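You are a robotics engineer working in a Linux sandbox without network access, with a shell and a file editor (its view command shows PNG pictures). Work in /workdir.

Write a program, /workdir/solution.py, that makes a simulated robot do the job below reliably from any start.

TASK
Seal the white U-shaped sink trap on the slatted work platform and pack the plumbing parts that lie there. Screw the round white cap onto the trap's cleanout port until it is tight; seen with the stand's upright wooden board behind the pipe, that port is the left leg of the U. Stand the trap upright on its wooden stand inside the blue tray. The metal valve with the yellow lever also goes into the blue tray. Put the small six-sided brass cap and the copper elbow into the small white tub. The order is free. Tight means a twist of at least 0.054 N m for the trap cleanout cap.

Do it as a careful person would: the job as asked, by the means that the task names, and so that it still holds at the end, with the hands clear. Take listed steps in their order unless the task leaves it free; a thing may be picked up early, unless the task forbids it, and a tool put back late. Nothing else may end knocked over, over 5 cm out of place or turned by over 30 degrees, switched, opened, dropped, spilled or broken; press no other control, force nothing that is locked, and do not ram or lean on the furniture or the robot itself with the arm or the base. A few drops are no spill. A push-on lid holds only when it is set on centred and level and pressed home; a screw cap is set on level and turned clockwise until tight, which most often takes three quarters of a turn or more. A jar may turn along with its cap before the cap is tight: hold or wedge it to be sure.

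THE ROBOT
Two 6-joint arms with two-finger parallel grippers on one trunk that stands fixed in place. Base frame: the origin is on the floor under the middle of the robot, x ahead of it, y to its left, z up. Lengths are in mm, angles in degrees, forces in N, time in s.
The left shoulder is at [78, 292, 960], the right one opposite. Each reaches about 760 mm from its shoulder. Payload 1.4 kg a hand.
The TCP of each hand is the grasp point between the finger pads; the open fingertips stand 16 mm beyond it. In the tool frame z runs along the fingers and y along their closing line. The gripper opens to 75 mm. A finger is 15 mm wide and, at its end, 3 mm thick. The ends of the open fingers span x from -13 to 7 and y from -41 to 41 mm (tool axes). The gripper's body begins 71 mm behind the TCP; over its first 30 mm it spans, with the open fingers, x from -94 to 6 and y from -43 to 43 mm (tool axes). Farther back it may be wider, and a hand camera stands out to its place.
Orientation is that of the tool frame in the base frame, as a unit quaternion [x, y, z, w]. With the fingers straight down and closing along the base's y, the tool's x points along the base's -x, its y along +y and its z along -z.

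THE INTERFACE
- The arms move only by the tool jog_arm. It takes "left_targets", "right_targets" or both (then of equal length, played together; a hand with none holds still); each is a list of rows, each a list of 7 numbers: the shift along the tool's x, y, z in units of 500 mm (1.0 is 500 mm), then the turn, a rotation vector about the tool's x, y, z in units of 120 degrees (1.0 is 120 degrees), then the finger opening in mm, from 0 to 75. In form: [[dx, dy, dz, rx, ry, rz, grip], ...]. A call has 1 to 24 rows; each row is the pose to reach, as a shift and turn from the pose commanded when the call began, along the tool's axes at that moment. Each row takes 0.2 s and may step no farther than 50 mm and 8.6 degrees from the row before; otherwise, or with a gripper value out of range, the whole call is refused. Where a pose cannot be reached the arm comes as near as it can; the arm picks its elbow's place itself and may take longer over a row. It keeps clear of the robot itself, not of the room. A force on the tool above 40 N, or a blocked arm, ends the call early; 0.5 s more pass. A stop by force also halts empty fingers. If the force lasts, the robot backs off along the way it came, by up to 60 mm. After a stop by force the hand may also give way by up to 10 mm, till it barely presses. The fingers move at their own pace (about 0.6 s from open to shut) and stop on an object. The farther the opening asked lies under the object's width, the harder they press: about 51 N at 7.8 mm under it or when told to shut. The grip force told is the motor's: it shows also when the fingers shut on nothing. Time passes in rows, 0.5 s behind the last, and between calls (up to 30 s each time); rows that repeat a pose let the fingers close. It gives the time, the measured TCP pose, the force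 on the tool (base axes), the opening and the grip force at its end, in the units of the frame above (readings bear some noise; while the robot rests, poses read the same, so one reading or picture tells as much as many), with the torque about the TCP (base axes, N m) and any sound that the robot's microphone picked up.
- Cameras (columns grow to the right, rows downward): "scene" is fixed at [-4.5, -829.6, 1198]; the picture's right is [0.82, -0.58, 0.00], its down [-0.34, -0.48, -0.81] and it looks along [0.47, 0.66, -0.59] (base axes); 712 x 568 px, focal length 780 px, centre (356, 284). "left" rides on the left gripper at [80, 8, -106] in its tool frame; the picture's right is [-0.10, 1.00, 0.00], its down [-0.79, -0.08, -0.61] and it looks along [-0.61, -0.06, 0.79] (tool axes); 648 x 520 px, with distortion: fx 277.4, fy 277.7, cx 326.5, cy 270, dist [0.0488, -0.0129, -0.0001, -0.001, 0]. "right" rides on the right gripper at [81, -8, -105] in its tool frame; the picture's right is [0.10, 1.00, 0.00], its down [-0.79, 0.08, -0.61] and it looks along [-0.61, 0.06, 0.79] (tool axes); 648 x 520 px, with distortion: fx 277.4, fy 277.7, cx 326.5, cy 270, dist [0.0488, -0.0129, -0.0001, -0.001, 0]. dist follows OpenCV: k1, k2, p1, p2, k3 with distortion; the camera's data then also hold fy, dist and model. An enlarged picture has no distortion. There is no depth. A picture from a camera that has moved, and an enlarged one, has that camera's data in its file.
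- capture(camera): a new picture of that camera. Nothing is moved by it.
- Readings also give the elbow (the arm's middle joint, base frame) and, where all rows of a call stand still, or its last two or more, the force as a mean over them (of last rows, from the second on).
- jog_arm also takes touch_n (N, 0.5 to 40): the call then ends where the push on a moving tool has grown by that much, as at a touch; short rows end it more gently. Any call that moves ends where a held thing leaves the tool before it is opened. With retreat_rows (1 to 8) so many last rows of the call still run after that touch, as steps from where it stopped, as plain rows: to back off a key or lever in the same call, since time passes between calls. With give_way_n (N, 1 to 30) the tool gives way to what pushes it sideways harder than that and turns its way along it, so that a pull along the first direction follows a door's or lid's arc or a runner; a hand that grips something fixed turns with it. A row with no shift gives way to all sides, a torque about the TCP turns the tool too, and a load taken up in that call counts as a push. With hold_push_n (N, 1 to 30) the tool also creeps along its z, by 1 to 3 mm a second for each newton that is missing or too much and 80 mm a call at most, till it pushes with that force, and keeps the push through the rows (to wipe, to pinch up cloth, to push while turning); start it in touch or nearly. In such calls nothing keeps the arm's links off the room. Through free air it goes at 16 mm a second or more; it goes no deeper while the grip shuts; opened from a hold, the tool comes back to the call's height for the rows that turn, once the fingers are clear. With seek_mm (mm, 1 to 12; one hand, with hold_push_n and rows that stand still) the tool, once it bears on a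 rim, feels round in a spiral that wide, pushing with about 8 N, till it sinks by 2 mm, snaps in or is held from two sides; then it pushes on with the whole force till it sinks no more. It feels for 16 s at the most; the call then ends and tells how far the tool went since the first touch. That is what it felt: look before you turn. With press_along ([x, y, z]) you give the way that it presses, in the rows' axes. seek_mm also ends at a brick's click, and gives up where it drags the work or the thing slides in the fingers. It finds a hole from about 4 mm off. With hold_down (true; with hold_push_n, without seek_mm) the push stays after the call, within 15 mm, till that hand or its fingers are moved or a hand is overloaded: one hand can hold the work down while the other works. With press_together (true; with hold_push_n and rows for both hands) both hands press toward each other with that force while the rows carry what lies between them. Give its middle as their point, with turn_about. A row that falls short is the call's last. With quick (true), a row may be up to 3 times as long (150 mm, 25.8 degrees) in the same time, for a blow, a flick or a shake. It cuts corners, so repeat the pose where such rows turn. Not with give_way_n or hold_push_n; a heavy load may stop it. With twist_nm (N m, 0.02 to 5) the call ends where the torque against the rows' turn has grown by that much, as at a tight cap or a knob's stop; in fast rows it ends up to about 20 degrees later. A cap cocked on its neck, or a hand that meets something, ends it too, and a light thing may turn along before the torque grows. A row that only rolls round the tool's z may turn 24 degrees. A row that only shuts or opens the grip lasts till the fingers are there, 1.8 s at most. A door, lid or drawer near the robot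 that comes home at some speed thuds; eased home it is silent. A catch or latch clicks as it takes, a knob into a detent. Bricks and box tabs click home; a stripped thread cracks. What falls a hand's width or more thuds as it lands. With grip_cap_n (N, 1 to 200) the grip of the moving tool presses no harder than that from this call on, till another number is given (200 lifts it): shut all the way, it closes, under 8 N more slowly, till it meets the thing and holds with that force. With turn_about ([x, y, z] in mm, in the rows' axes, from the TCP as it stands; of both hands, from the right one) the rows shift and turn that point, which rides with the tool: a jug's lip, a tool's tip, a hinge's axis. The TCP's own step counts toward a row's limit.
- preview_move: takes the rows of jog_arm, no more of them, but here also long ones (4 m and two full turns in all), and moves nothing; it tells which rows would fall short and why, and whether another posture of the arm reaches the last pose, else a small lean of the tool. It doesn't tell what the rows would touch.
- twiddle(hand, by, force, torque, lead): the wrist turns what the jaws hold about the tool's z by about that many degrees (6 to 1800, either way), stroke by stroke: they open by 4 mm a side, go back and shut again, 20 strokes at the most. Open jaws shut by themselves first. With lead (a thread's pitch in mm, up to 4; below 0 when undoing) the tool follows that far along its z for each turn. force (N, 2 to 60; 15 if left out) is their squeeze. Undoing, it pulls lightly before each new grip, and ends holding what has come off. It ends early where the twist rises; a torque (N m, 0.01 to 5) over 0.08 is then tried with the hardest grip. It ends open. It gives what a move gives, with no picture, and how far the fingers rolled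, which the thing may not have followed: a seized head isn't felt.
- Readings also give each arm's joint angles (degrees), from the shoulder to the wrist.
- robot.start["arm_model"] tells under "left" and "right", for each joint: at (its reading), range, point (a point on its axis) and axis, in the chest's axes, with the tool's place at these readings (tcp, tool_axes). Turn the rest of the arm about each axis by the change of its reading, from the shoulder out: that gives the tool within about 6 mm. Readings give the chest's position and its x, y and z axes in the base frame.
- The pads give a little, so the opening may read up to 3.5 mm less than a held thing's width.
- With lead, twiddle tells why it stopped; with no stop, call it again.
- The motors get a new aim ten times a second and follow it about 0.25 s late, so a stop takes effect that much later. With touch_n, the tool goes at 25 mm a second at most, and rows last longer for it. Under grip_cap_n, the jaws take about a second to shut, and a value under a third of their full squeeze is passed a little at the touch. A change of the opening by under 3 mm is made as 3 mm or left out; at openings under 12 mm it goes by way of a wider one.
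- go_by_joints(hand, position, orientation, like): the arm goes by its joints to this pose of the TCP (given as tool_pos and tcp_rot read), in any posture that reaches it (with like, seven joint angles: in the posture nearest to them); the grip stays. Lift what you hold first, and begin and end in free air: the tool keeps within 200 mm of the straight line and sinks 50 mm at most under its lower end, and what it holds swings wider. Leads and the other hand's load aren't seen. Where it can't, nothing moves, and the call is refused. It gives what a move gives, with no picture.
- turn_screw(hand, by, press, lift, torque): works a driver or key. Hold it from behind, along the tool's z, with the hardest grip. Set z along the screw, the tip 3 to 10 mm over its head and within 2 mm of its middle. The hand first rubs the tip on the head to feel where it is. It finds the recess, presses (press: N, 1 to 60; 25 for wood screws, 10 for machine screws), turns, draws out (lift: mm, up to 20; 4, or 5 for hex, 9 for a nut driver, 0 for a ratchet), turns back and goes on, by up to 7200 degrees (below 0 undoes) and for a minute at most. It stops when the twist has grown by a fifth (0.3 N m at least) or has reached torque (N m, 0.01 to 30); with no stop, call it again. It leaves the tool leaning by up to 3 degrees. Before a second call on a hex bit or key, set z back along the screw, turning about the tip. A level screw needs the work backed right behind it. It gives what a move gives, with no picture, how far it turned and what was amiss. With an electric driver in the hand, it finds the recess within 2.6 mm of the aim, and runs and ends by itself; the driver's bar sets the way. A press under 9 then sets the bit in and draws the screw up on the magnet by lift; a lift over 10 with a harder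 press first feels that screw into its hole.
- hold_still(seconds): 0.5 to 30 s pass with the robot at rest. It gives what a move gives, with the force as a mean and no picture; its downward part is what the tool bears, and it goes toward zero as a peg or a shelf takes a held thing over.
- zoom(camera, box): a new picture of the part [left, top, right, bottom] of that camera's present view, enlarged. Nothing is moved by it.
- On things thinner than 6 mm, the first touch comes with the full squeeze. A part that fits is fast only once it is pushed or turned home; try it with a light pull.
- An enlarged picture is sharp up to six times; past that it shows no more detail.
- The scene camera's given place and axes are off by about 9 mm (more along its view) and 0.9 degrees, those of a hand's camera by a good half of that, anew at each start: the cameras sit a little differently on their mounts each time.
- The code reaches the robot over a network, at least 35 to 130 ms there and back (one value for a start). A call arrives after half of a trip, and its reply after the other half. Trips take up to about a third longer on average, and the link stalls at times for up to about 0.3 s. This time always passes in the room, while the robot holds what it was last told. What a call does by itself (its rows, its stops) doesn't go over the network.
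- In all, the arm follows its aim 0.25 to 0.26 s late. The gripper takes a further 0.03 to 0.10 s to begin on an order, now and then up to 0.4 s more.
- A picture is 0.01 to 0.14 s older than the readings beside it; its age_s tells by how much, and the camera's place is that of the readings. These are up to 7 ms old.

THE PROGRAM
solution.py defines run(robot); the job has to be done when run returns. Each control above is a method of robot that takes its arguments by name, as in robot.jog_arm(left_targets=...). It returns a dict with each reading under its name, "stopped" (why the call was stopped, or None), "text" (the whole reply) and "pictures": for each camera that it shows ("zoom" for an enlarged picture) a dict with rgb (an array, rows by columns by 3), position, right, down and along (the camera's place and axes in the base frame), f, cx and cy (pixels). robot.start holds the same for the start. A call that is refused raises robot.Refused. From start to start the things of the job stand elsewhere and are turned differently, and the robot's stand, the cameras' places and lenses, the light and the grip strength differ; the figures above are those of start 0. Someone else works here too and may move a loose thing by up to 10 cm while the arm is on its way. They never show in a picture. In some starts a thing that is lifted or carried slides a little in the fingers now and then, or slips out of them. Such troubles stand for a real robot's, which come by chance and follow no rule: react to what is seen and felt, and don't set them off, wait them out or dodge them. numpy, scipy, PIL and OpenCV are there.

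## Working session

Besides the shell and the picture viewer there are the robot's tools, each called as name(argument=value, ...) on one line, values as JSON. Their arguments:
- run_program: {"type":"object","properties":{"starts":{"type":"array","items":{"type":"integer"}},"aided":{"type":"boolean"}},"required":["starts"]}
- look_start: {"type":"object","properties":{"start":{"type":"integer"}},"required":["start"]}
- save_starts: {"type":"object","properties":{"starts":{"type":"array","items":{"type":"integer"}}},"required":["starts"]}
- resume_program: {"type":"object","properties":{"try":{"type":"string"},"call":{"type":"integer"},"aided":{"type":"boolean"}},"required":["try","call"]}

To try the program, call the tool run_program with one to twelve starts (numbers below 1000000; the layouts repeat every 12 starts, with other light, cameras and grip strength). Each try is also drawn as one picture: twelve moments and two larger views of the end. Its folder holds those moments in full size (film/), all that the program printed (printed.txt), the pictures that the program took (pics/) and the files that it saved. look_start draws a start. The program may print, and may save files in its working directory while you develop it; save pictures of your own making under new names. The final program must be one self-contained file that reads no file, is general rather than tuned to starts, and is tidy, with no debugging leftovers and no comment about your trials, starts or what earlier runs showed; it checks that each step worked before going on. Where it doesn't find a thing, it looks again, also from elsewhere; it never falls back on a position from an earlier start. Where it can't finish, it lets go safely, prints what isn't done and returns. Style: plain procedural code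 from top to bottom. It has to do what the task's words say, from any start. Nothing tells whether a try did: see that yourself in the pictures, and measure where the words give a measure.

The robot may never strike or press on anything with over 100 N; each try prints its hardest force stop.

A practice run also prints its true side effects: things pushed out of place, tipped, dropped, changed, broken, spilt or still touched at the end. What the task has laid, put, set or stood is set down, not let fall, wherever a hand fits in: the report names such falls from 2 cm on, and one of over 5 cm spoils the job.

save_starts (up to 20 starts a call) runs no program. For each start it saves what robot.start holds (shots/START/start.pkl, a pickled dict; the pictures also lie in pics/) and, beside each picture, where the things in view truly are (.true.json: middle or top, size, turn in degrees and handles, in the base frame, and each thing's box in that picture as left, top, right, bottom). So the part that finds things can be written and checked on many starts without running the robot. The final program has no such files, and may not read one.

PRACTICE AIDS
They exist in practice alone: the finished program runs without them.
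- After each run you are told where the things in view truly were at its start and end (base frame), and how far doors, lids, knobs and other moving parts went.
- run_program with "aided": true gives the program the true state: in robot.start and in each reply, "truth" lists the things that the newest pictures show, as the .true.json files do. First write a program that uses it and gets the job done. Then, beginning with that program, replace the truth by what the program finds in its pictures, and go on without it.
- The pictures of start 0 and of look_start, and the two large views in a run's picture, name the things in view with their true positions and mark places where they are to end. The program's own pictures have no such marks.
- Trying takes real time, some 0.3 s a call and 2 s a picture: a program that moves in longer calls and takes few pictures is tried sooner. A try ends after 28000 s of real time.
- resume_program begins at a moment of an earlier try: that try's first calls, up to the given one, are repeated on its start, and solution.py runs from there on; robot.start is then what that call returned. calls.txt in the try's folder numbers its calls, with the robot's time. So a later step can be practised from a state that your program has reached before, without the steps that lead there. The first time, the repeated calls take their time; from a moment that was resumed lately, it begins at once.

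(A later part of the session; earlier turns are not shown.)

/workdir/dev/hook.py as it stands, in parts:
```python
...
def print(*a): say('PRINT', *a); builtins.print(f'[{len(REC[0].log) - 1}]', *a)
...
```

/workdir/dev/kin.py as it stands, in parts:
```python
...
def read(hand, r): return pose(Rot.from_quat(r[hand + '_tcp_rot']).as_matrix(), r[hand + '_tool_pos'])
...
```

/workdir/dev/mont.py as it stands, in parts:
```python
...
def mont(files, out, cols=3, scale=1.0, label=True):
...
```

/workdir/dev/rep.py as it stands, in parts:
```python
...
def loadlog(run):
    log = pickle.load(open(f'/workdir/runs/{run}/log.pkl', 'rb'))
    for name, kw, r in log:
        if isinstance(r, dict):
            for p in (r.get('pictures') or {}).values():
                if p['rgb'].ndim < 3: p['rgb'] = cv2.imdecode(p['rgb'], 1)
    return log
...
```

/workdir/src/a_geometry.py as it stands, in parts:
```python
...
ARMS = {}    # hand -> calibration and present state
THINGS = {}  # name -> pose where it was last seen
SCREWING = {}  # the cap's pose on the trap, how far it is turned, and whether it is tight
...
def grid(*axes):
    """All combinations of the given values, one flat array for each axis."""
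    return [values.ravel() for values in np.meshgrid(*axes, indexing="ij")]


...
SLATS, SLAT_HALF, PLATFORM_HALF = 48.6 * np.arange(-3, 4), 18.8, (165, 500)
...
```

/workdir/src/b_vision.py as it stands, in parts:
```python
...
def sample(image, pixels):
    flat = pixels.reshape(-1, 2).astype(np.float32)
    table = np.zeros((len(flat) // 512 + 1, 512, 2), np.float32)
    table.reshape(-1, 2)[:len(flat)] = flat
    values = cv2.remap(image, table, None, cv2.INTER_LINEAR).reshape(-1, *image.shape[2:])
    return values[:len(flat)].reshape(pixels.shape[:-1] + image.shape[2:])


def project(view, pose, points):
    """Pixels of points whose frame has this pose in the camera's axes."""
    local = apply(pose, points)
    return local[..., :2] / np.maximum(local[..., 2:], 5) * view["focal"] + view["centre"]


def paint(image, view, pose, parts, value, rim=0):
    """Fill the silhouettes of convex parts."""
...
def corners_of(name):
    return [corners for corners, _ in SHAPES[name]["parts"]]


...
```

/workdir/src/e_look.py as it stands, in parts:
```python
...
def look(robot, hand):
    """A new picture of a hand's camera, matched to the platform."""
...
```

```bash
cd /workdir; cat src/f_task.py; cat dev/hook.py; cat mk.sh
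```

```text
# ---------------------------------------------------------------- handling

WEIGHTS = {"trap": 3.5, "valve": 2.5}
HIGH = 200  # height of the TCP at which the empty hand clears everything


def within_limits(joints):
    return np.clip(joints, JOINT_LOW, JOINT_HIGH)


def rest_joints(hand):
    return np.array([30 * SIDE[hand], 10, 130, 40, 0, 0.0])


def park(robot, hand):
    if abs(ARMS[hand]["joints"] - rest_joints(hand)).max() > 5:
        cross(robot, hand, true_pose(rest_joints(hand), ARMS[hand]["calibration"]))


def cross(robot, hand, pose):
    """Rise, cross over and come down to a pose; a load goes no higher than the things on the way demand."""
    arm, now = ARMS[hand], tool_pose(hand)
    obstacles, points = obstacle_map(THINGS, arm["held"]), hand_points(round(arm["opening"]))
    lowest = min(now[2, 3], pose[2, 3])
    if arm["held"]:
        points = np.vstack([points, apply(arm["hold"], footprint(arm["held"]) - [0, 0, FLOOR + 2])])
    elif norm(between(now, pose)[:3]) > 80:
        lowest = HIGH
    for level in np.arange(lowest, 340, 15):
        up, down = (within_limits(joints_for(hand, straight(end, shift(0, 0, max(level - end[2, 3], 0)) @ end)))
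                    for end in (now, pose))
        way = np.linspace(up[-1], down[-1], 40)
        poses = shift(0, 0, -12) @ true_pose(way, arm["calibration"])
        if np.isfinite(way).all() and clearance(obstacles, poses, points).min() > 15:
            for path in (up, way, np.vstack([down[::-1], within_limits(joints_for(hand, pose))])):
                if abs(path[-1] - arm["joints"]).max() > 2:
                    follow(robot, hand, path)
            return
    raise Trouble(f"the {hand} arm finds no free way")


def travel(robot, hand, pose):
    for other in SIDE.keys() - {hand}:
        park(robot, other)
    cross(robot, hand, pose)


def viewpoint(hand, point, swing=0):
    """A pose from which the hand's camera looks down on a point."""
    base = ARMS[hand]["calibration"][:2]
    x, y = point - base
    return (shift(*base, HIGH) @ turn("z", np.degrees(np.arctan2(y, x)))
            @ pointing((np.clip(np.hypot(x, y) - 60, 230, 420), 0, 0), swing))


def nearest_hand(point):
    return min(SIDE, key=lambda hand: norm(point - ARMS[hand]["calibration"][:2]))


def first_look(robot, hand):
    """Tie an arm to the platform, and along the slats to what the other arm has seen."""
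    set_grip(robot, hand, 75)
    for x, y, tilt in ((410, 250, 8), (380, 300, 0), (430, 330, 12), (350, 220, 5)):
        jump(robot, hand, unchain(inv(arm_base(hand)) @ pointing((x, y * SIDE[hand], 860), 0, tilt)))
        view = look(robot, hand)
        if view["aligned"]:
            fits = {name: locate(view, name, True) for name in THINGS}
            offsets = [(pose - THINGS[name])[1, 3] for name, (pose, quality) in fits.items() if quality > 0.85]
            ARMS[hand]["calibration"][1] -= np.median(offsets) if offsets else 0
            return
    raise Trouble(f"the {hand} camera does not find the platform")


def search(robot, name):
    """Look over the whole platform till a thing is found."""
    THINGS.pop(name, None)
    for x, y in zip(*grid((0, 110, -110), (0, 200, -200, 380, -380))):
        hand = nearest_hand([x, y])
        travel(robot, hand, viewpoint(hand, np.array([x, y])))
        if name in observe(robot, hand)[0]:
            return
    raise Trouble(f"the {name} is not found")


def inspect(robot, name):
    """Look at a thing from above; if it is not there, look from other sides, and then everywhere."""
    if name in THINGS:
        hand = nearest_hand(THINGS[name][:2, 3])
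        for swing in (0, 50, -50):
            travel(robot, hand, viewpoint(hand, THINGS[name][:2, 3], swing))
            if name in observe(robot, hand, name)[0]:
                return
    search(robot, name)


def single_grasp(step):
    return dict(poses=step["grasp"][None], widths=np.array([step["width"]]))


def take(robot, step):
    """Come down on a thing, looking again on the way, and shut the fingers on it."""
    name, hand, grasp, arm = step["name"], step["hand"], step["grasp"], ARMS[step["hand"]]
    set_grip(robot, hand, step["width"] + OPEN_TO_TAKE)
    for _ in range(3):
        expected = THINGS[name] @ grasp
        travel(robot, hand, shift(0, 0, 55) @ expected)
        if name not in observe(robot, hand, name)[0]:
            raise Trouble(f"the {name} is not where it was")
        cost = grasp_costs(hand, obstacle_map(THINGS, name), THINGS[name][None], single_grasp(step), OPEN_TO_TAKE)
        if cost.item() > 120:
            raise Trouble(f"the {name} has to be taken another way")
        if norm(between(expected, THINGS[name] @ grasp)) < 15:
            break
    move(robot, hand, shift(0, 0, 35) @ THINGS[name] @ grasp, 15)
    move(robot, hand, THINGS[name] @ grasp, 8)
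    miss = between(THINGS[name] @ grasp, tool_pose(hand))
    if norm(miss[:3]) > 7:
        raise Trouble(f"the hand does not get down to the {name}")
    set_grip(robot, hand, 0)
    if not -5 < arm["opening"] - step["width"] < 4:
        raise Trouble(f"the fingers have not got hold of the {name}")
    arm.update(held=name, hold=inv(grasp @ shift(miss[0], 0, miss[2])), load=WEIGHTS.get(name, 0))


def let_go(robot, hand):
    """Open the fingers a little and lift the hand off what it held."""
    arm = ARMS[hand]
    arm["load"] = 0
    follow(robot, hand, [arm["joints"]])
    set_grip(robot, hand, arm["opening"] + OPEN_TO_LEAVE + 1)
    arm["held"] = None
    now = tool_pose(hand)
    follow(robot, hand, within_limits(joints_for(hand, straight(now, shift(0, 0, 70) @ now))), 15)


def bring_over(robot, step):
    """Carry the held thing over the best place of its goal, checked in a picture from there; returns the place."""
    name, hand, goal, arm = step["name"], step["hand"], step["goal"], ARMS[step["hand"]]
    height, confirmed = 70 if goal["anchor"] in HOMES.values() else 25, False
    for _ in range(5):
        places = THINGS.get(goal["anchor"], np.eye(4)) @ goal["places"]
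        costs = leaving_costs(hand, name, goal, obstacle_map(THINGS, name), single_grasp(step))[:, 0]
        misses = norm(between(tool_pose(hand) @ arm["hold"], shift(0, 0, height) @ places), axis=1)
        best = (costs + np.minimum(misses, 30)).argmin()
        if np.isinf(costs[best]):
            break
        if confirmed and misses[best] < 20:
            return places[best]
        travel(robot, hand, shift(0, 0, height) @ places[best] @ inv(arm["hold"]))
        confirmed = goal["anchor"] in observe(robot, hand, goal["anchor"])[0] + [None]
        if not confirmed:
            travel(robot, hand, viewpoint(hand, places[best][:2, 3]))
            observe(robot, hand, goal["anchor"])
    raise Trouble(f"there is no way to put the {name} down as planned")


def set_down(robot, step):
    """Carry the held thing to its goal and leave it there."""
    name, hand, arm = step["name"], step["hand"], ARMS[step["hand"]]
    for _ in range(3):
        target = bring_over(robot, step) @ inv(arm["hold"])
        above = shift(0, 0, tool_pose(hand)[2, 3] - target[2, 3]) @ target
        move(robot, hand, shift(0, 0, -8) @ above, 8)
        move(robot, hand, shift(0, 0, -1) @ target, 8, free=False)
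        if tool_pose(hand)[2, 3] < target[2, 3] + 12:
            note(name, tool_pose(hand) @ arm["hold"])
            let_go(robot, hand)
            return
        move(robot, hand, above, 10, free=False)
    raise Trouble(f"the {name} does not go down into its place")


def carry_out(robot, step):
    if np.isinf(step["cost"]):
        raise Trouble(f"no arm can take the {step['name']} to its place")
    take(robot, step)
    now = tool_pose(step["hand"])
    move(robot, step["hand"], shift(0, 0, 20) @ now, 8, free=False)
    if step["goal"]["anchor"] == "trap":
        seat_cap(robot, step)
        turn_cap(robot, step["hand"])
    else:
        set_down(robot, step)


# ---------------------------------------------------------------- the cleanout cap

THREAD_TOP, THREAD_TURN = 6, 540  # the thread takes the cap this far over the rim and draws it down in this turn
PRESS = 7                         # keeps the trap from turning along till the twist is well over what is asked


def cap_on_trap(hand):
    return inv(THINGS["trap"]) @ tool_pose(hand) @ ARMS[hand]["hold"]


def cap_offset(robot, hand):
    """Where the held cap's underside is from the port's mouth in a new picture, in the trap's axes."""
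    seen, view = observe(robot, hand)
    if "trap" not in seen:
        raise Trouble("the trap is not seen under the cap")
    tool, arm = tool_pose(hand), ARMS[hand]
    pose, score, _ = fit_thing(dict(view, clear=view["unladen"]), "white cap", tool @ arm["hold"],
                               [2, 0.5, 0.3, 0.2, 0.2, 0.5], (4, 3, 2, 1), tool)
    if score > 0.6:
        arm["hold"] = inv(tool) @ pose
    return cap_on_trap(hand)[:3, 3] - [PORT_X, 0, PORT_Z]


def seat_cap(robot, step):
    """Lower the cap on to the port, steering by the pictures, till the thread holds it up over the rim."""
    hand, arm, drift = step["hand"], ARMS[step["hand"]], np.zeros(3)
    for _ in range(6):
        place = bring_over(robot, step)
        place = upright(inv(THINGS["trap"]) @ place, PORT_Z)
        for height in (26, 19, 14, 10, -4):
            move(robot, hand, THINGS["trap"] @ shift(*([0, 0, height] - drift)) @ place @ inv(arm["hold"]), 3,
                 free=False)
            offset = cap_offset(robot, hand)
            if 0 < height < 26:
                drift += offset * [0.5, 0.5, 0]
        if offset[2] > THREAD_TOP / 2 and norm(offset[:2]) < 3:
            return
        move(robot, hand, shift(0, 0, 30) @ tool_pose(hand), 5, free=False)
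    raise Trouble("the cap does not catch the thread")


def stroke_room(hand, pose):
    """How many degrees the arm can turn the cap on from this tool pose."""
    able = slack(joints_for(hand, about_port(np.arange(0, 226, 5)) @ pose)) > 1
    return 5 * (np.cumprod(able).sum() - 1)


def turn_cap(robot, hand):
    """Press on the held cap and turn it as far as the arm goes, or till the trap turns along with it."""
    arm = ARMS[hand]
    level = upright(tool_pose(hand) @ arm["hold"], 0) @ inv(arm["hold"])
    room = stroke_room(hand, shift(0, 0, PORT_Z + THREAD_TOP) @ level)
    arm["load"] = -PRESS
    while room >= 20 and not SCREWING["tight"]:
        angle = min(room, 60 if SCREWING["turned"] < THREAD_TURN - 90 else 20)
        before, start = cap_on_trap(hand), THINGS["trap"] @ shift(PORT_X, 0, 0)
        height = PORT_Z + THREAD_TOP * max(1 - SCREWING["turned"] / THREAD_TURN, 0)
        level = shift(*start[:2, 3], height) @ turn("z", yaw_of(level @ arm["hold"])) @ inv(arm["hold"])
        path = about_port(np.linspace(0, angle, int(angle / 4) + 1)) @ level
        follow(robot, hand, within_limits(joints_for(hand, path)))
        level, room = path[-1], room - angle
        if norm(cap_offset(robot, hand)[:2]) > 5:
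            raise Trouble("the cap has come off the thread")
        gained = yaw_of(inv(cap_on_trap(hand)) @ before)
        SCREWING["turned"] += gained
        SCREWING["tight"] = gained < 0.3 * angle and SCREWING["turned"] > THREAD_TURN / 2
    cap = shift(PORT_X, 0, height) @ turn("z", yaw_of(cap_on_trap(hand)))
    SCREWING["cap"], SHAPES["trap"], GRASPS["trap"] = cap, trap_shape(cap), trap_grasps(cap)
    THINGS.pop("white cap", None)
    let_go(robot, hand)


def regrip_cap(robot):
    """Take the cap on the trap by the flats that allow the longest stroke, and turn it on."""
    grasps = [grasp for grasp in GRASPS["trap"]["poses"] if grasp[2, 2] < -0.999]
    hand, grasp = max(((hand, grasp) for hand in SIDE for grasp in grasps),
                      key=lambda choice: stroke_room(choice[0], THINGS["trap"] @ choice[1]))
    take(robot, dict(name="trap", hand=hand, grasp=grasp, width=50))
    ARMS[hand].update(held="white cap", hold=ARMS[hand]["hold"] @ SCREWING["cap"])
    turn_cap(robot, hand)


# ---------------------------------------------------------------- the job

def seal_step(robot):
    """One step toward a tight cap: move the trap within reach, put the cap on, or turn it further."""
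    if SCREWING["cap"] is None:
        inspect(robot, "white cap")
        inspect(robot, "trap")
    awkward = screwing_cost(THINGS["trap"][None])[0]
    if awkward > RELAY_COST:
        step = plan_step("trap", working_places())
        if step["cost"] + RELAY_COST < awkward:
            return carry_out(robot, step)
    if SCREWING["cap"] is None:
        carry_out(robot, plan_step("white cap", port_places()))
    else:
        regrip_cap(robot)


def pack_step(robot, names, partners):
    """One step toward packing whichever of these things is best packed first."""
    for name in [HOMES[names[0]], *names]:
        inspect(robot, name)
    steps = [plan_step(name, home_places(name, *[other for other in partners if other != name]))
             for name in names if not is_packed(name)]
    if steps:
        carry_out(robot, min(steps, key=lambda step: step["cost"]))


def recover(robot):
    """Free both hands: what is still held is set down on the platform."""
    for hand, arm in ARMS.items():
        name, arm["load"] = arm["held"], 0
        if name and arm["opening"] > 15:
            arm["load"] = WEIGHTS.get(name, 0)
            move(robot, hand, shift(0, 0, 25) @ tool_pose(hand), 8, free=False)
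            set_down(robot, dict(name=name, hand=hand, grasp=inv(arm["hold"]), width=round(arm["opening"]),
                                 goal=platform_places(name)))
        elif name:
            THINGS[name], arm["held"] = upright(tool_pose(hand) @ arm["hold"], 0), None
        elif arm["grip"] == 0:
            let_go(robot, hand)


def work(robot, done, step, tries):
    """Repeat a step till its job is done or it has been tried often enough."""
    for _ in range(tries):
        if done():
            return
        try:
            step()
        except (Trouble, robot.Refused) as trouble:
            print("Trouble:", trouble)
            recover(robot)


def unpacked(*names):
    return [name for name in names if not is_packed(name)]


def run(robot):
    set_up(robot.start)
    SCREWING.update(cap=None, turned=0, tight=False)
    SHAPES["trap"], GRASPS["trap"] = trap_shape(), trap_grasps()
    for hand in ("right", "left"):
        first_look(robot, hand)
        for y in (330, 80):
            cross(robot, hand, viewpoint(hand, np.array([0, y * SIDE[hand]])) @ shift(0, 0, -50))
            observe(robot, hand)
        park(robot, hand)
    for name in TYPICAL_SCORE:
        if name not in THINGS:
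            search(robot, name)
    small = "elbow", "brass cap"
    work(robot, lambda: not unpacked(*small), lambda: pack_step(robot, unpacked(*small), unpacked(*small)), 8)
    work(robot, lambda: is_packed("valve"), lambda: pack_step(robot, ["valve"], ["trap"]), 6)
    work(robot, lambda: SCREWING["tight"], lambda: seal_step(robot), 14)
    work(robot, lambda: is_packed("trap"), lambda: pack_step(robot, ["trap"], []), 6)
    for name in HOMES:
        inspect(robot, name)
    for hand in SIDE:
        park(robot, hand)
    print("not done:", unpacked(*HOMES), SCREWING["tight"])


# ---- dev hook
import pickle, time, traceback, builtins, copy
np.set_printoptions(precision=1, suppress=True, linewidth=200)
TN = {'tray': 'parts tray', 'tub': 'small white tub', 'trap': 'sink trap', 'valve': 'ball valve', 'elbow': 'copper elbow', 'white cap': 'trap cleanout cap', 'brass cap': 'brass test cap'}
NOTES = []; REC = [None]
def say(*a): NOTES.append(f"[{len(REC[0].log) - 1} {REC[0].t:.0f}s] " + ' '.join(map(str, a)))
def print(*a): say('PRINT', *a); builtins.print(f'[{len(REC[0].log) - 1}]', *a)
class Rec:
    def __init__(s, robot):
        s.r = robot; s.start = robot.start; s.Refused = robot.Refused; s.log = [('start', {}, robot.start)]; s.truth = robot.start.get('truth'); s.t = 0; s.states = {}
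    def __getattr__(s, name):
        def call(**kw):
            if name == 'capture': s.states[len(s.log)] = copy.deepcopy((ARMS, THINGS, SCREWING))
            try: r = getattr(s.r, name)(**kw)
            except s.r.Refused as e:
                s.log.append((name, kw, str(e))); say('REFUSED', e); raise
            q = dict(r); s.t = r.get('time_s') or s.t
            if r.get('pictures'): q['pictures'] = {k: dict(p, rgb=cv2.imencode('.png', p['rgb'])[1]) for k, p in r['pictures'].items()}
            s.log.append((name, kw, q)); s.truth = r.get('truth') or s.truth
            ex = {k: v for k, v in r.items() if not (k.startswith(('left_', 'right_', 'chest')) or k in ('text', 'pictures', 'truth', 'time_s')) and v and 'allow' not in k}
            if ex: say('EXTRA', ex)
            return r
        return call
def short(T): return f"({T[0,3]:.0f},{T[1,3]:.0f},{T[2,3]:.0f};{yaw_of(T):.0f})"
QS = {}
def wrap(fn, before=None, after=None):
    f = globals()[fn]
    def g(*a, **k):
        if before: before(*a, **k)
        r = f(*a, **k)
        if after: after(r, *a, **k)
        return r
    globals()[fn] = g
def _obs(r, robot, hand, sought=None):
    say('look', hand[0], short(tool_pose(hand)), '' if r[1]['aligned'] else 'NOT-ALIGNED', sought or '', '|', *[f"{n[:5]}{'' if n in r[0] else '?'}={q:.2f}{short(p) if n == sought or m > 12 else ''}" for n, (p, q, m) in QS.items() if q > 0.3]); QS.clear()
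wrap('locate', after=lambda r, view, name, *a: QS.update({name: (*r, norm((r[0] - THINGS[name])[:2, 3]) if name in THINGS and r[0] is not None else 99)}))
wrap('observe', lambda *a: QS.clear(), _obs)
wrap('take', lambda robot, s: say('TAKE', s['name'], s['hand'], 'w', s['width'], 'tilt', round(np.degrees(np.arccos(min(1, -s['grasp'][2, 2])))), 'cost', round(s.get('cost', 0)), '->', s.get('goal', {}).get('anchor')),
     lambda r, robot, s: say('held', ARMS[s['hand']]['opening'], ARMS[s['hand']]['squeeze'], (inv(s['grasp']) @ inv(ARMS[s['hand']]['hold']))[:3, 3]))
wrap('bring_over', after=lambda r, robot, s: say('place', short(r), short(inv(THINGS.get(s['goal']['anchor'], np.eye(4))) @ r)))
wrap('let_go', lambda robot, h: say('LET GO', ARMS[h]['held'], short(tool_pose(h) @ ARMS[h]['hold']) if ARMS[h]['held'] else '', ARMS[h]['opening']))
wrap('cap_offset', after=lambda r, robot, h: say('   offset', r, 'turned', round(SCREWING['turned']), 'trap', short(THINGS['trap']), 'hold', ARMS[h]['hold'][:3, 3]))
_run = run
def run(robot):
    rec = REC[0] = Rec(robot); NOTES.clear(); t0 = time.time()
    try: _run(rec)
    except Exception: print(traceback.format_exc())
    builtins.print('turned', round(SCREWING['turned']), 'tight', SCREWING['tight'], 'real', round(time.time() - t0), 'cpu', round(time.process_time()))
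    pickle.dump(rec.log, open('log.pkl', 'wb')); pickle.dump(rec.states, open('states.pkl', 'wb')); open('notes.txt', 'w').write('\n'.join(NOTES) + '\n')
#!/bin/sh
cd /workdir; if [ "$1" = final ]; then cat src/[a-z]_*.py > solution.py; else cat src/[a-z]_*.py dev/hook.py > solution.py; fi; python -c "import solution" && wc -l solution.py
```

```bash
cd /workdir; ls runs/015_start9/pics | head -30; ls runs/015_start9/pics | wc -l; cat dev/mont.py; cat dev/rep.py; cat dev/load.py
```

```text
000_left.json
000_left.png
000_right.json
000_right.png
000_scene.json
000_scene.png
004_right.json
004_right.png
007_right.json
007_right.png
010_right.json
010_right.png
016_left.json
016_left.png
019_left.json
019_left.png
021_left.json
021_left.png
025_left.json
025_left.png
028_left.json
028_left.png
030_left.json
030_left.png
036_left.json
036_left.png
046_left.json
046_left.png
058_left.json
058_left.png
268
import sys
from PIL import Image, ImageDraw
def mont(files, out, cols=3, scale=1.0, label=True):
    ims=[Image.open(f).convert('RGB') if isinstance(f,str) else Image.fromarray(f) for f in files]
    w=int(max(i.width for i in ims)*scale); h=int(max(i.height for i in ims)*scale)
    rows=(len(ims)+cols-1)//cols
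    W=Image.new('RGB',(w*min(cols,len(ims)),h*rows))
    for k,i in enumerate(ims):
        i=i.resize((int(i.width*scale),int(i.height*scale)),Image.LANCZOS)
        if label and isinstance(files[k],str): ImageDraw.Draw(i).text((3,3),'/'.join(files[k].split('/')[-3:]),fill=(255,255,0))
        W.paste(i,((k%cols)*w,(k//cols)*h))
    W.save(out)
if __name__=='__main__':
    mont(sys.argv[4:],sys.argv[1],int(sys.argv[2]),float(sys.argv[3]))
exec(open('/workdir/dev/load.py').read())
def loadlog(run):
    log = pickle.load(open(f'/workdir/runs/{run}/log.pkl', 'rb'))
    for name, kw, r in log:
        if isinstance(r, dict):
            for p in (r.get('pictures') or {}).values():
                if p['rgb'].ndim < 3: p['rgb'] = cv2.imdecode(p['rgb'], 1)
    return log
def tposes(r, pc):
    out = {}
    for t in r.get('truth') or []:
        for n, tn in TN.items():
            if t['name'] == tn and 'centre' in t:
                out[n] = shift(t['centre'][0] - pc[0], t['centre'][1] - pc[1], t['foot_top_z'][0] - 500) @ turn('z', t['yaw'] - 90 * (n == 'elbow'))
    return out
def yaw_of(T): return np.degrees(np.arctan2(T[1, 0], T[0, 0]))
def replay(run):
    log = loadlog(run); pc = truth(int(run.split('start')[1]) % 12)[1]
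    set_up(log[0][2])
    class R:
        def capture(s, camera): return s.r
    rob = R()
    for i, (name, kw, r) in enumerate(log[1:], 1):
        if not isinstance(r, dict): continue
        if name == 'capture':
            rob.r = r
            yield i, kw['camera'], (lambda: look(rob, kw['camera'])), tposes(r, pc)
        elif name != 'zoom': read_arms(r)
import glob, pickle, json, sys, time
for f in sorted(glob.glob('/workdir/src/[a-z]_*.py')): exec(compile(open(f).read(), f, 'exec'))
np.set_printoptions(precision=2, suppress=True, linewidth=200)
TN = {'tray': 'parts tray', 'tub': 'small white tub', 'trap': 'sink trap', 'valve': 'ball valve', 'elbow': 'copper elbow', 'white cap': 'trap cleanout cap', 'brass cap': 'brass test cap'}
def start(s): return pickle.load(open(f'/workdir/shots/{s}/start.pkl', 'rb'))
def truth(s):
    seen = {}
    for c in ('scene', 'left', 'right'):
        for t in json.load(open(f'/workdir/shots/{s}/pics/000_{c}.true.json'))['things']:
            if 'centre' in t and 'size' in t: seen.setdefault(t['name'], t)
    pc = seen['work platform']['centre']
    return {n: shift(seen[t]['centre'][0] - pc[0], seen[t]['centre'][1] - pc[1], 0) @ turn('z', seen[t]['yaw'] - 90 * (n == 'elbow')) for n, t in TN.items() if t in seen}, pc
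def rgbof(view): return np.clip(np.exp(view['tone']) - 4, 0, 255).astype(np.uint8)
def overlay(view, things, s=1.0, slats=False, mask=True):
    im = rgbof(view).astype(np.float32)
    if mask: im[..., 0] += 40 * (view['clear'] < 0.5)
    im = cv2.resize(np.clip(im, 0, 255).astype(np.uint8), None, fx=s, fy=s, interpolation=cv2.INTER_CUBIC)
    L = [(inv(view['camera']) @ T, outline(SHAPES[n], (inv(T) @ view['camera'])[:3, 3])[0], (255, 0, 0)) for n, T in things]
    if slats: L += [(inv(view['camera']), slat_edges(view['camera'][0,3])[0], (0, 255, 0))]
    for T, P, col in L:
        for u, v in (project(view, T, P) + .5) * s - .5:
            if abs(u) < 5000 and abs(v) < 5000: cv2.circle(im, (int(u * 16), int(v * 16)), 8, col, -1, cv2.LINE_AA, 4)
    return im
sys.path.insert(0, '/workdir/dev')
from mont import mont
```

```bash
cd /workdir; ls runs/015_start9/pics/*.png | sed -n 14,30p; python - <<'E'
exec(open('dev/rep.py').read())
log=loadlog('015_start9')
ims=[log[i][2]['pictures'][log[i][1]['camera']]['rgb'] for i in (77,86,88,141,241,456) if log[i][0]=='capture']
mont(ims,'m.png',3,0.8)
E
tail -20 runs/015_start9/notes.txt
```

```text
runs/015_start9/pics/046_left.png
runs/015_start9/pics/058_left.png
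runs/015_start9/pics/060_left.png
runs/015_start9/pics/065_left.png
runs/015_start9/pics/076_left.png
runs/015_start9/pics/088_right.png
runs/015_start9/pics/092_left.png
runs/015_start9/pics/100_right.png
runs/015_start9/pics/111_right.png
runs/015_start9/pics/113_right.png
runs/015_start9/pics/117_right.png
runs/015_start9/pics/120_right.png
runs/015_start9/pics/123_right.png
runs/015_start9/pics/127_right.png
runs/015_start9/pics/130_right.png
runs/015_start9/pics/134_right.png
runs/015_start9/pics/137_right.png
[422 887s] look r (-3,-21,196;-46)  trap | trap=1.02(2,-8,0;61) tub=0.98 valve=0.99 brass=1.02
[425 893s] held 49.0 56.6 [0.5 0.  0.3]
[427 895s] look r (-1,-13,145;-64)   | trap=1.04 valve=1.11
[427 895s]    offset [ 0.1  0.5 -0.5] turned 535 trap (3,-7,0;50) hold [-0.7  0.2 15.8]
[429 898s] look r (-1,-10,145;-85)   | trap=1.00 tub?=0.36 valve=0.90
[429 898s]    offset [ 0.6  1.1 -0.5] turned 542 trap (5,-7,0;29) hold [-0.7  0.2 15.9]
[429 898s] LET GO white cap (-1,-9,130;-152) 49.0
[435 911s] look r (-130,-313,199;158)  tray | tray=0.96(-74,-334,0;74) trap?=0.38 valve=1.18
[437 916s] look r (-56,-32,199;-159)  trap | trap=1.06(5,-5,0;28) tub=1.00 valve=1.06 elbow?=0.33 brass=0.99
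[437 916s] TAKE trap right w 50 tilt 0 cost 3 -> tray
[441 926s] look r (-2,-8,200;95)  trap | tray=0.71 trap=0.98(5,-8,0;28) valve=1.18
[444 932s] held 49.0 57.6 [-0.  -0.  -0.2]
[449 941s] look r (-79,-336,218;140)  tray | tray=1.12(-74,-329,-0;74) valve=1.29
[449 941s] place (-74,-329,3;74) (0,0,3;0)
[451 946s] LET GO trap (-73,-331,4;74) 49.0
[457 960s] look l (-83,313,199;165)  elbow | tub=0.87 valve=0.95 elbow=1.29(-23,292,0;-7) brass=1.06
[459 962s] look l (-71,339,199;169)  brass cap | tub=1.06 valve?=0.32 elbow=0.92 brass=1.08(-13,330,3;40)
[462 970s] look r (-105,-124,199;-170)  valve | tray=0.95 trap=1.02 tub=0.95 valve=0.97(-47,-110,-0;-22) brass=1.09
[464 974s] look r (-130,-308,200;160)  trap | tray=0.86 trap=1.06(-72,-332,0;72) valve=1.11
[465 977s] PRINT not done: ['valve'] True
```

View /workdir/m.png

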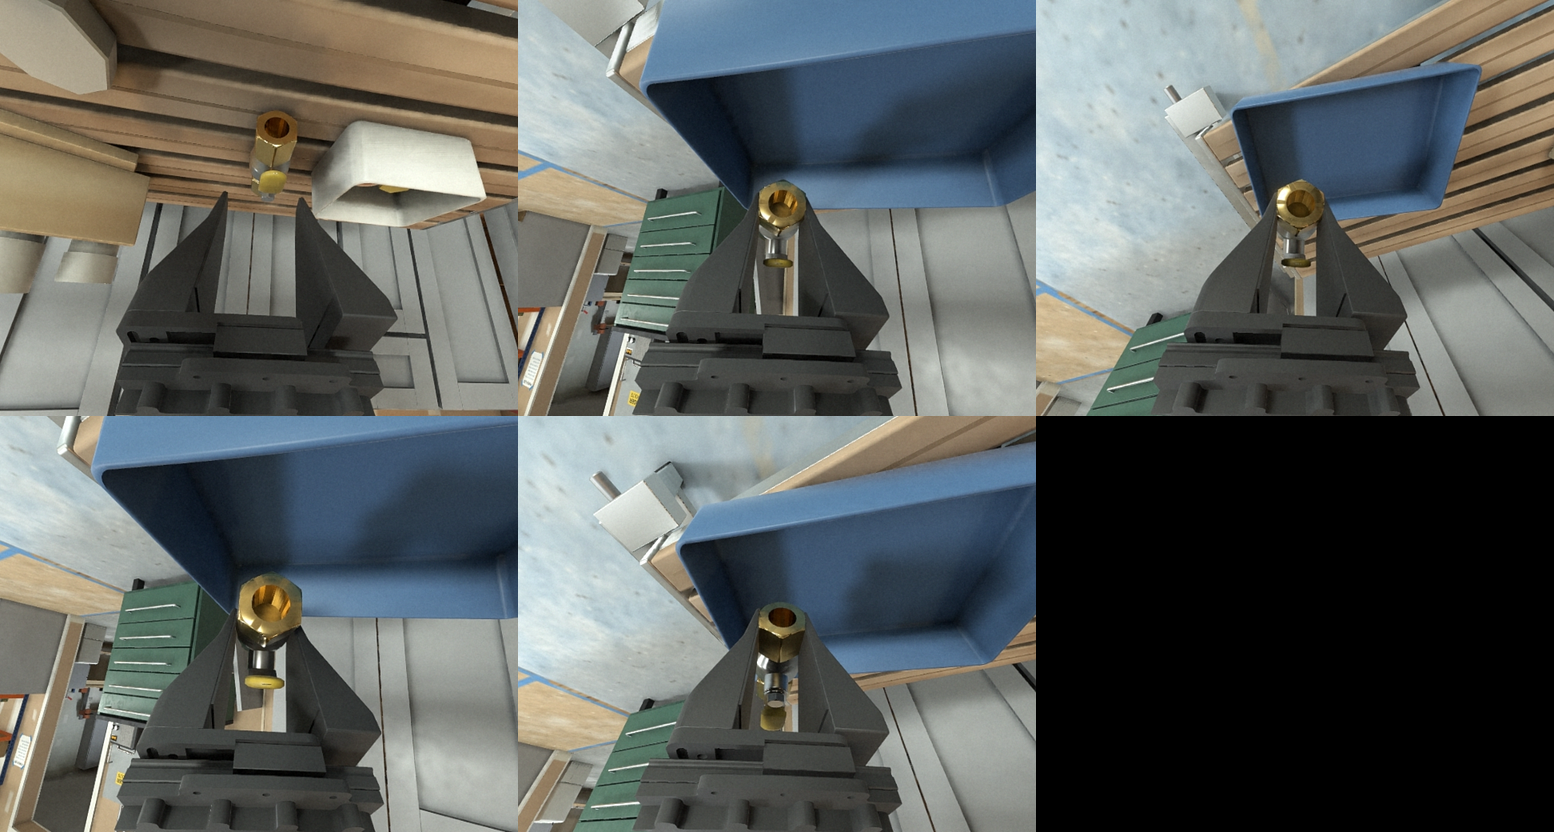

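```bash
cd /workdir; cat > dev/t_col.py <<'E'
exec(open('/workdir/dev/rep.py').read())
run=sys.argv[1]
log=loadlog(run); states=pickle.load(open(f'runs/{run}/states.pkl','rb'))
class R:
    def capture(s,camera): return s.r
rob=R()
for i in sorted(states):
    A,T,S=states[i]; ARMS.clear(); ARMS.update(A); THINGS.clear(); THINGS.update(T); SCREWING.update(S)
    rob.r=log[i][2]; hand=log[i][1]['camera']
    if not ARMS[hand]['aligned'] or i%3: continue
    view=look(rob,hand)
    slat, x, y = grid(SLATS, (-10, 0, 10), np.arange(-490, 491, 4))
    pixels = project(view, inv(view["camera"]), np.stack([slat + x, y, 0 * y], -1))
    out=[]
    for m in (0,1):
        clear=view['clear'].copy()
        if m:
            for n,p in THINGS.items(): paint(clear,view,inv(view['camera'])@p,corners_of(n),0,3)
        wood = sample(view["tone"], pixels[sample(clear, pixels) > 0.99])
        if len(wood):
            order = np.argsort(wood[:, 0] - wood[:, 2]); w=np.median(wood[order[len(order) // 4:]], axis=0)
            out+=[len(wood),np.array([w[1],w[0]-w[1],w[2]-w[1]])]
    print(i,hand,view['aligned'],*out, np.round(view['tone'].mean((0,1)),2), np.median(view['tone'][470:500,250:400],axis=(0,1)))
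E
python dev/t_col.py 015_start9; python - <<'E'
exec(open('/workdir/dev/rep.py').read())
log=loadlog('015_start9')
for i in (86,449,464): print(log[i][2]['truth'])
E
```

```text
6 right True 2586 [ 4.86  0.18 -0.26] 2586 [ 4.86  0.18 -0.26] [4.43 4.47 4.42] [4.27 4.27 4.21]
15 left True 3337 [ 5.02  0.24 -0.29] 2231 [ 5.    0.25 -0.3 ] [4.75 4.67 4.57] [4.65 4.65 4.62]
24 left True 2952 [ 4.89  0.25 -0.29] 1643 [ 4.85  0.26 -0.31] [4.58 4.52 4.41] [3.53 3.47 3.36]
36 left True 1046 [ 5.    0.26 -0.3 ] 682 [ 4.97  0.26 -0.31] [4.71 4.64 4.53] [4.21 4.2  4.16]
45 left True 3303 [ 5.01  0.24 -0.29] 2220 [ 4.99  0.25 -0.29] [4.69 4.61 4.49] [3.77 3.72 3.63]
51 left True 2089 [ 4.99  0.25 -0.28] 1254 [ 4.97  0.26 -0.3 ] [4.78 4.69 4.56] [4.59 4.59 4.57]
129 right True 3635 [ 4.77  0.2  -0.29] 2387 [ 4.74  0.21 -0.3 ] [4.36 4.36 4.29] [3.99 3.99 3.93]
141 right False 1049 [ 4.67 -0.29  0.23] 5 [ 5.04 -0.25  0.16] [4.24 4.35 4.37] [4.15 4.17 4.11]
147 right True 1609 [ 4.78  0.17 -0.25] 755 [ 4.79  0.19 -0.28] [4.5  4.54 4.49] [4.11 4.12 4.06]
153 right False 1044 [ 4.7  -0.28  0.21] [4.23 4.34 4.35] [4.12 4.14 4.08]
159 right True 1612 [ 4.78  0.17 -0.25] 746 [ 4.8   0.19 -0.28] [4.5  4.54 4.49] [4.13 4.13 4.07]
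171 right True 2289 [ 4.81  0.17 -0.26] 1109 [ 4.81  0.19 -0.28] [4.43 4.48 4.43] [4.   4.   3.94]
177 right True 2620 [ 4.76  0.18 -0.29] 1037 [ 4.77  0.2  -0.3 ] [4.41 4.38 4.24] [4.11 4.14 4.08]
189 right False 1009 [ 4.67 -0.28  0.11] 3 [ 4.97  0.1  -0.17] [4.25 4.35 4.37] [4.17 4.19 4.12]
195 right True 1603 [ 4.82  0.17 -0.26] 855 [ 4.82  0.19 -0.28] [4.54 4.57 4.51] [4.15 4.15 4.09]
201 right False 1064 [ 4.63 -0.28  0.21] 1 [ 4.9   0.11 -0.19] [4.22 4.33 4.35] [4.1  4.12 4.07]
207 right True 1412 [ 4.83  0.16 -0.24] 779 [ 4.81  0.18 -0.27] [4.52 4.47 4.33] [3.67 3.68 3.62]
231 right True 2214 [ 4.83  0.17 -0.27] 885 [ 4.72  0.22 -0.3 ] [4.39 4.32 4.17] [3.98 4.   3.96]
243 right True 1707 [ 4.69  0.16 -0.25] 875 [ 4.7   0.19 -0.28] [4.43 4.46 4.42] [4.03 4.03 3.97]
249 right True 1182 [ 4.73 -0.25 -0.05] 162 [ 4.85  0.18 -0.25] [4.43 4.52 4.54] [4.27 4.28 4.22]
255 right True 1714 [ 4.76  0.16 -0.25] 869 [ 4.77  0.19 -0.28] [4.49 4.53 4.49] [4.1  4.1  4.04]
273 right True 3869 [ 4.74  0.2  -0.3 ] 2534 [ 4.71  0.21 -0.3 ] [4.35 4.35 4.29] [3.97 3.98 3.91]
285 right False 1022 [ 4.62 -0.28  0.22] [4.18 4.28 4.3 ] [4.07 4.09 4.03]
291 right True 1609 [ 4.9   0.17 -0.25] 795 [ 4.9   0.19 -0.28] [4.61 4.65 4.6 ] [4.25 4.25 4.19]
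297 right False 1023 [ 4.61 -0.29  0.22] [4.15 4.25 4.27] [4.04 4.06 4.  ]
303 right True 1625 [ 4.85  0.17 -0.25] 804 [ 4.85  0.19 -0.28] [4.56 4.6  4.55] [4.18 4.19 4.13]
315 right True 2503 [ 4.77  0.21 -0.3 ] 1991 [ 4.76  0.22 -0.3 ] [4.45 4.42 4.3 ] [3.98 3.98 3.93]
321 right True 2253 [ 4.84  0.21 -0.29] 1387 [ 4.82  0.22 -0.31] [4.54 4.5  4.39] [4.1  4.12 4.07]
327 right True 2044 [ 4.71  0.22 -0.3 ] 1472 [ 4.69  0.22 -0.31] [4.43 4.38 4.25] [3.94 3.95 3.9 ]
336 right True 3295 [ 4.76  0.2  -0.3 ] 2193 [ 4.74  0.21 -0.3 ] [4.41 4.37 4.26] [4.   4.   3.93]
351 right True 2323 [ 4.69  0.21 -0.3 ] 1517 [ 4.64  0.22 -0.31] [4.39 4.34 4.22] [3.87 3.89 3.85]
357 right True 2286 [ 4.83  0.21 -0.3 ] 1472 [ 4.78  0.22 -0.3 ] [4.52 4.48 4.35] [4.03 4.05 4.01]
363 right True 2317 [ 4.82  0.21 -0.3 ] 1516 [ 4.78  0.22 -0.31] [4.52 4.47 4.36] [4.02 4.04 4.  ]
369 right True 2290 [ 4.78  0.21 -0.3 ] 1465 [ 4.74  0.22 -0.31] [4.48 4.44 4.31] [3.98 4.01 3.96]
387 right True 2186 [ 4.73  0.21 -0.3 ] 1704 [ 4.71  0.21 -0.31] [4.43 4.37 4.24] [3.94 3.93 3.88]
393 right True 1560 [ 4.88  0.18 -0.28] 971 [ 4.83  0.19 -0.28] [4.48 4.43 4.3 ] [3.58 3.5  3.35]
408 right True 2302 [ 4.83  0.22 -0.3 ] 1813 [ 4.82  0.22 -0.31] [4.53 4.46 4.32] [4.09 4.09 4.02]
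414 right True 1563 [ 4.8   0.18 -0.27] 982 [ 4.76  0.19 -0.28] [4.43 4.37 4.24] [3.49 3.41 3.26]
429 right True 1567 [ 4.83  0.19 -0.28] 1093 [ 4.79  0.21 -0.3 ] [4.42 4.37 4.25] [4.03 4.04 4.  ]
435 right True 2306 [ 4.77  0.17 -0.26] 1169 [ 4.76  0.19 -0.28] [4.41 4.45 4.4 ] [3.99 3.98 3.91]
441 right True 2488 [ 4.78  0.17 -0.26] 1563 [ 4.76  0.18 -0.26] [4.42 4.38 4.26] [3.54 3.47 3.32]
459 left True 3153 [ 5.01  0.23 -0.28] 2868 [ 5.02  0.23 -0.28] [4.68 4.6  4.48] [3.74 3.69 3.6 ]
462 right True 3799 [ 4.77  0.2  -0.29] 2727 [ 4.74  0.21 -0.3 ] [4.39 4.36 4.26] [4.   4.   3.93]
[{'name': 'sink trap', 'centre': [550.0, -98.0, 565.0], 'size': [155.0, 100.0, 130.0], 'yaw': 65.0, 'tilt': 0, 'foot_top_z': [500.0, 630.0]}, {'name': 'parts tray', 'top': [428.0, -443.0, 503.0], 'size': [228.0, 148.0], 'yaw': 73.0}, {'name': 'brass test cap', 'centre': [491.0, 219.0, 514.0], 'size': [30.0, 26.0, 20.0], 'yaw': -140.0, 'tilt': 0, 'foot_top_z': [504.0, 524.0]}, {'name': 'small white tub', 'centre': [486.0, 199.0, 525.0], 'size': [100.0, 80.0, 50.0], 'yaw': 88.0, 'tilt': 0, 'foot_top_z': [500.0, 550.0]}, {'name': 'copper elbow', 'centre': [478.0, 184.0, 516.0], 'size': [48.0, 48.0, 25.0], 'yaw': 85.0, 'tilt': 0, 'foot_top_z': [504.0, 529.0]}, {'name': 'ball valve', 'centre': [424.0, -516.0, 597.0], 'size': [85.0, 34.0, 44.0], 'yaw': 149.0, 'tilt': 5, 'foot_top_z': [571.0, 622.0]}, {'name': 'parts tray', 'centre': [428.0, -443.0, 530.0], 'size': [240.0, 160.0, 60.0], 'yaw': 73.0, 'tilt': 0, 'foot_top_z': [500.0, 560.0]}, {'name': 'ball valve lever', 'centre': [413.0, -509.0, 624.0], 'handles': [[400.0, -501.0, 628.0]], 'moves': 'turns', 'axis': [-0.07, 0.04, -1.0], 'pivot': [425.0, -517.0, 619.0], 'now': 0.0, 'shut_open': [90.0, 0.0]}, {'name': 'work platform', 'centre': [503.0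, -101.0, 460.0], 'size': [1113.0, 424.0, 80.0], 'yaw': 90.0, 'tilt': 0, 'foot_top_z': [420.0, 500.0]}, {'name': 'work platform near legs', 'centre': [501.0, -703.0, 240.0], 'handles': [[500.0, -742.0, 118.0]], 'moves': 'turns', 'axis': [1.0, 0.0, 0.0], 'pivot': [501.0, -652.0, 410.0], 'now': -0.0, 'shut_open': [0.0, 104.0]}]
[{'name': 'sink trap', 'centre': [426.0, -442.0, 638.0], 'size': [155.0, 100.0, 130.0], 'yaw': 73.0, 'tilt': 2, 'foot_top_z': [570.0, 706.0]}, {'name': 'parts tray', 'top': [428.0, -443.0, 503.0], 'size': [228.0, 148.0], 'yaw': 73.0}, {'name': 'brass test cap', 'centre': [491.0, 219.0, 514.0], 'size': [30.0, 26.0, 20.0], 'yaw': -140.0, 'tilt': 0, 'foot_top_z': [504.0, 524.0]}, {'name': 'small white tub', 'centre': [486.0, 199.0, 525.0], 'size': [100.0, 80.0, 50.0], 'yaw': 88.0, 'tilt': 0, 'foot_top_z': [500.0, 550.0]}, {'name': 'copper elbow', 'centre': [478.0, 184.0, 516.0], 'size': [48.0, 48.0, 25.0], 'yaw': 85.0, 'tilt': 0, 'foot_top_z': [504.0, 529.0]}, {'name': 'ball valve', 'centre': [456.0, -223.0, 522.0], 'size': [85.0, 34.0, 44.0], 'yaw': -23.0, 'tilt': 0, 'foot_top_z': [500.0, 544.0]}, {'name': 'parts tray', 'centre': [428.0, -443.0, 530.0], 'size': [240.0, 160.0, 60.0], 'yaw': 73.0, 'tilt': 0, 'foot_top_z': [500.0, 560.0]}, {'name': 'trap cleanout cap', 'centre': [422.0, -447.0, 713.0], 'size': [54.0, 54.0, 18.0], 'yaw': -107.0, 'tilt': 2, 'foot_top_z': [702.0, 723.0]}, {'name': 'ball valve lever', 'centre': [470.0, -229.0, 548.0], 'handles': [[484.0, -235.0, 551.0]], 'moves': 'turns', 'axis': [0.0, 0.0, -1.0], 'pivot': [456.0, -223.0, 545.0], 'now': 0.0, 'shut_open': [90.0, 0.0]}, {'name': 'work platform', 'centre': [503.0, -101.0, 460.0], 'size': [1113.0, 424.0, 80.0], 'yaw': 90.0, 'tilt': 0, 'foot_top_z': [420.0, 500.0]}]
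[{'name': 'sink trap', 'centre': [428.0, -442.0, 569.0], 'size': [155.0, 100.0, 130.0], 'yaw': 72.0, 'tilt': 0, 'foot_top_z': [504.0, 634.0]}, {'name': 'parts tray', 'top': [428.0, -443.0, 503.0], 'size': [228.0, 148.0], 'yaw': 73.0}, {'name': 'brass test cap', 'centre': [491.0, 219.0, 514.0], 'size': [30.0, 26.0, 20.0], 'yaw': -140.0, 'tilt': 0, 'foot_top_z': [504.0, 524.0]}, {'name': 'small white tub', 'centre': [486.0, 199.0, 525.0], 'size': [100.0, 80.0, 50.0], 'yaw': 88.0, 'tilt': 0, 'foot_top_z': [500.0, 550.0]}, {'name': 'copper elbow', 'centre': [478.0, 184.0, 516.0], 'size': [48.0, 48.0, 25.0], 'yaw': 85.0, 'tilt': 0, 'foot_top_z': [504.0, 529.0]}, {'name': 'ball valve', 'centre': [456.0, -223.0, 522.0], 'size': [85.0, 34.0, 44.0], 'yaw': -23.0, 'tilt': 0, 'foot_top_z': [500.0, 544.0]}, {'name': 'parts tray', 'centre': [428.0, -443.0, 530.0], 'size': [240.0, 160.0, 60.0], 'yaw': 73.0, 'tilt': 0, 'foot_top_z': [500.0, 560.0]}, {'name': 'trap cleanout cap', 'centre': [425.0, -449.0, 643.0], 'size': [54.0, 54.0, 18.0], 'yaw': -107.0, 'tilt': 0, 'foot_top_z': [634.0, 652.0]}, {'name': 'ball valve lever', 'centre': [470.0, -229.0, 548.0], 'handles': [[484.0, -235.0, 551.0]], 'moves': 'turns', 'axis': [0.0, 0.0, -1.0], 'pivot': [456.0, -223.0, 545.0], 'now': 0.0, 'shut_open': [90.0, 0.0]}, {'name': 'work platform', 'centre': [503.0, -101.0, 460.0], 'size': [1113.0, 424.0, 80.0], 'yaw': 90.0, 'tilt': 0, 'foot_top_z': [420.0, 500.0]}]
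```

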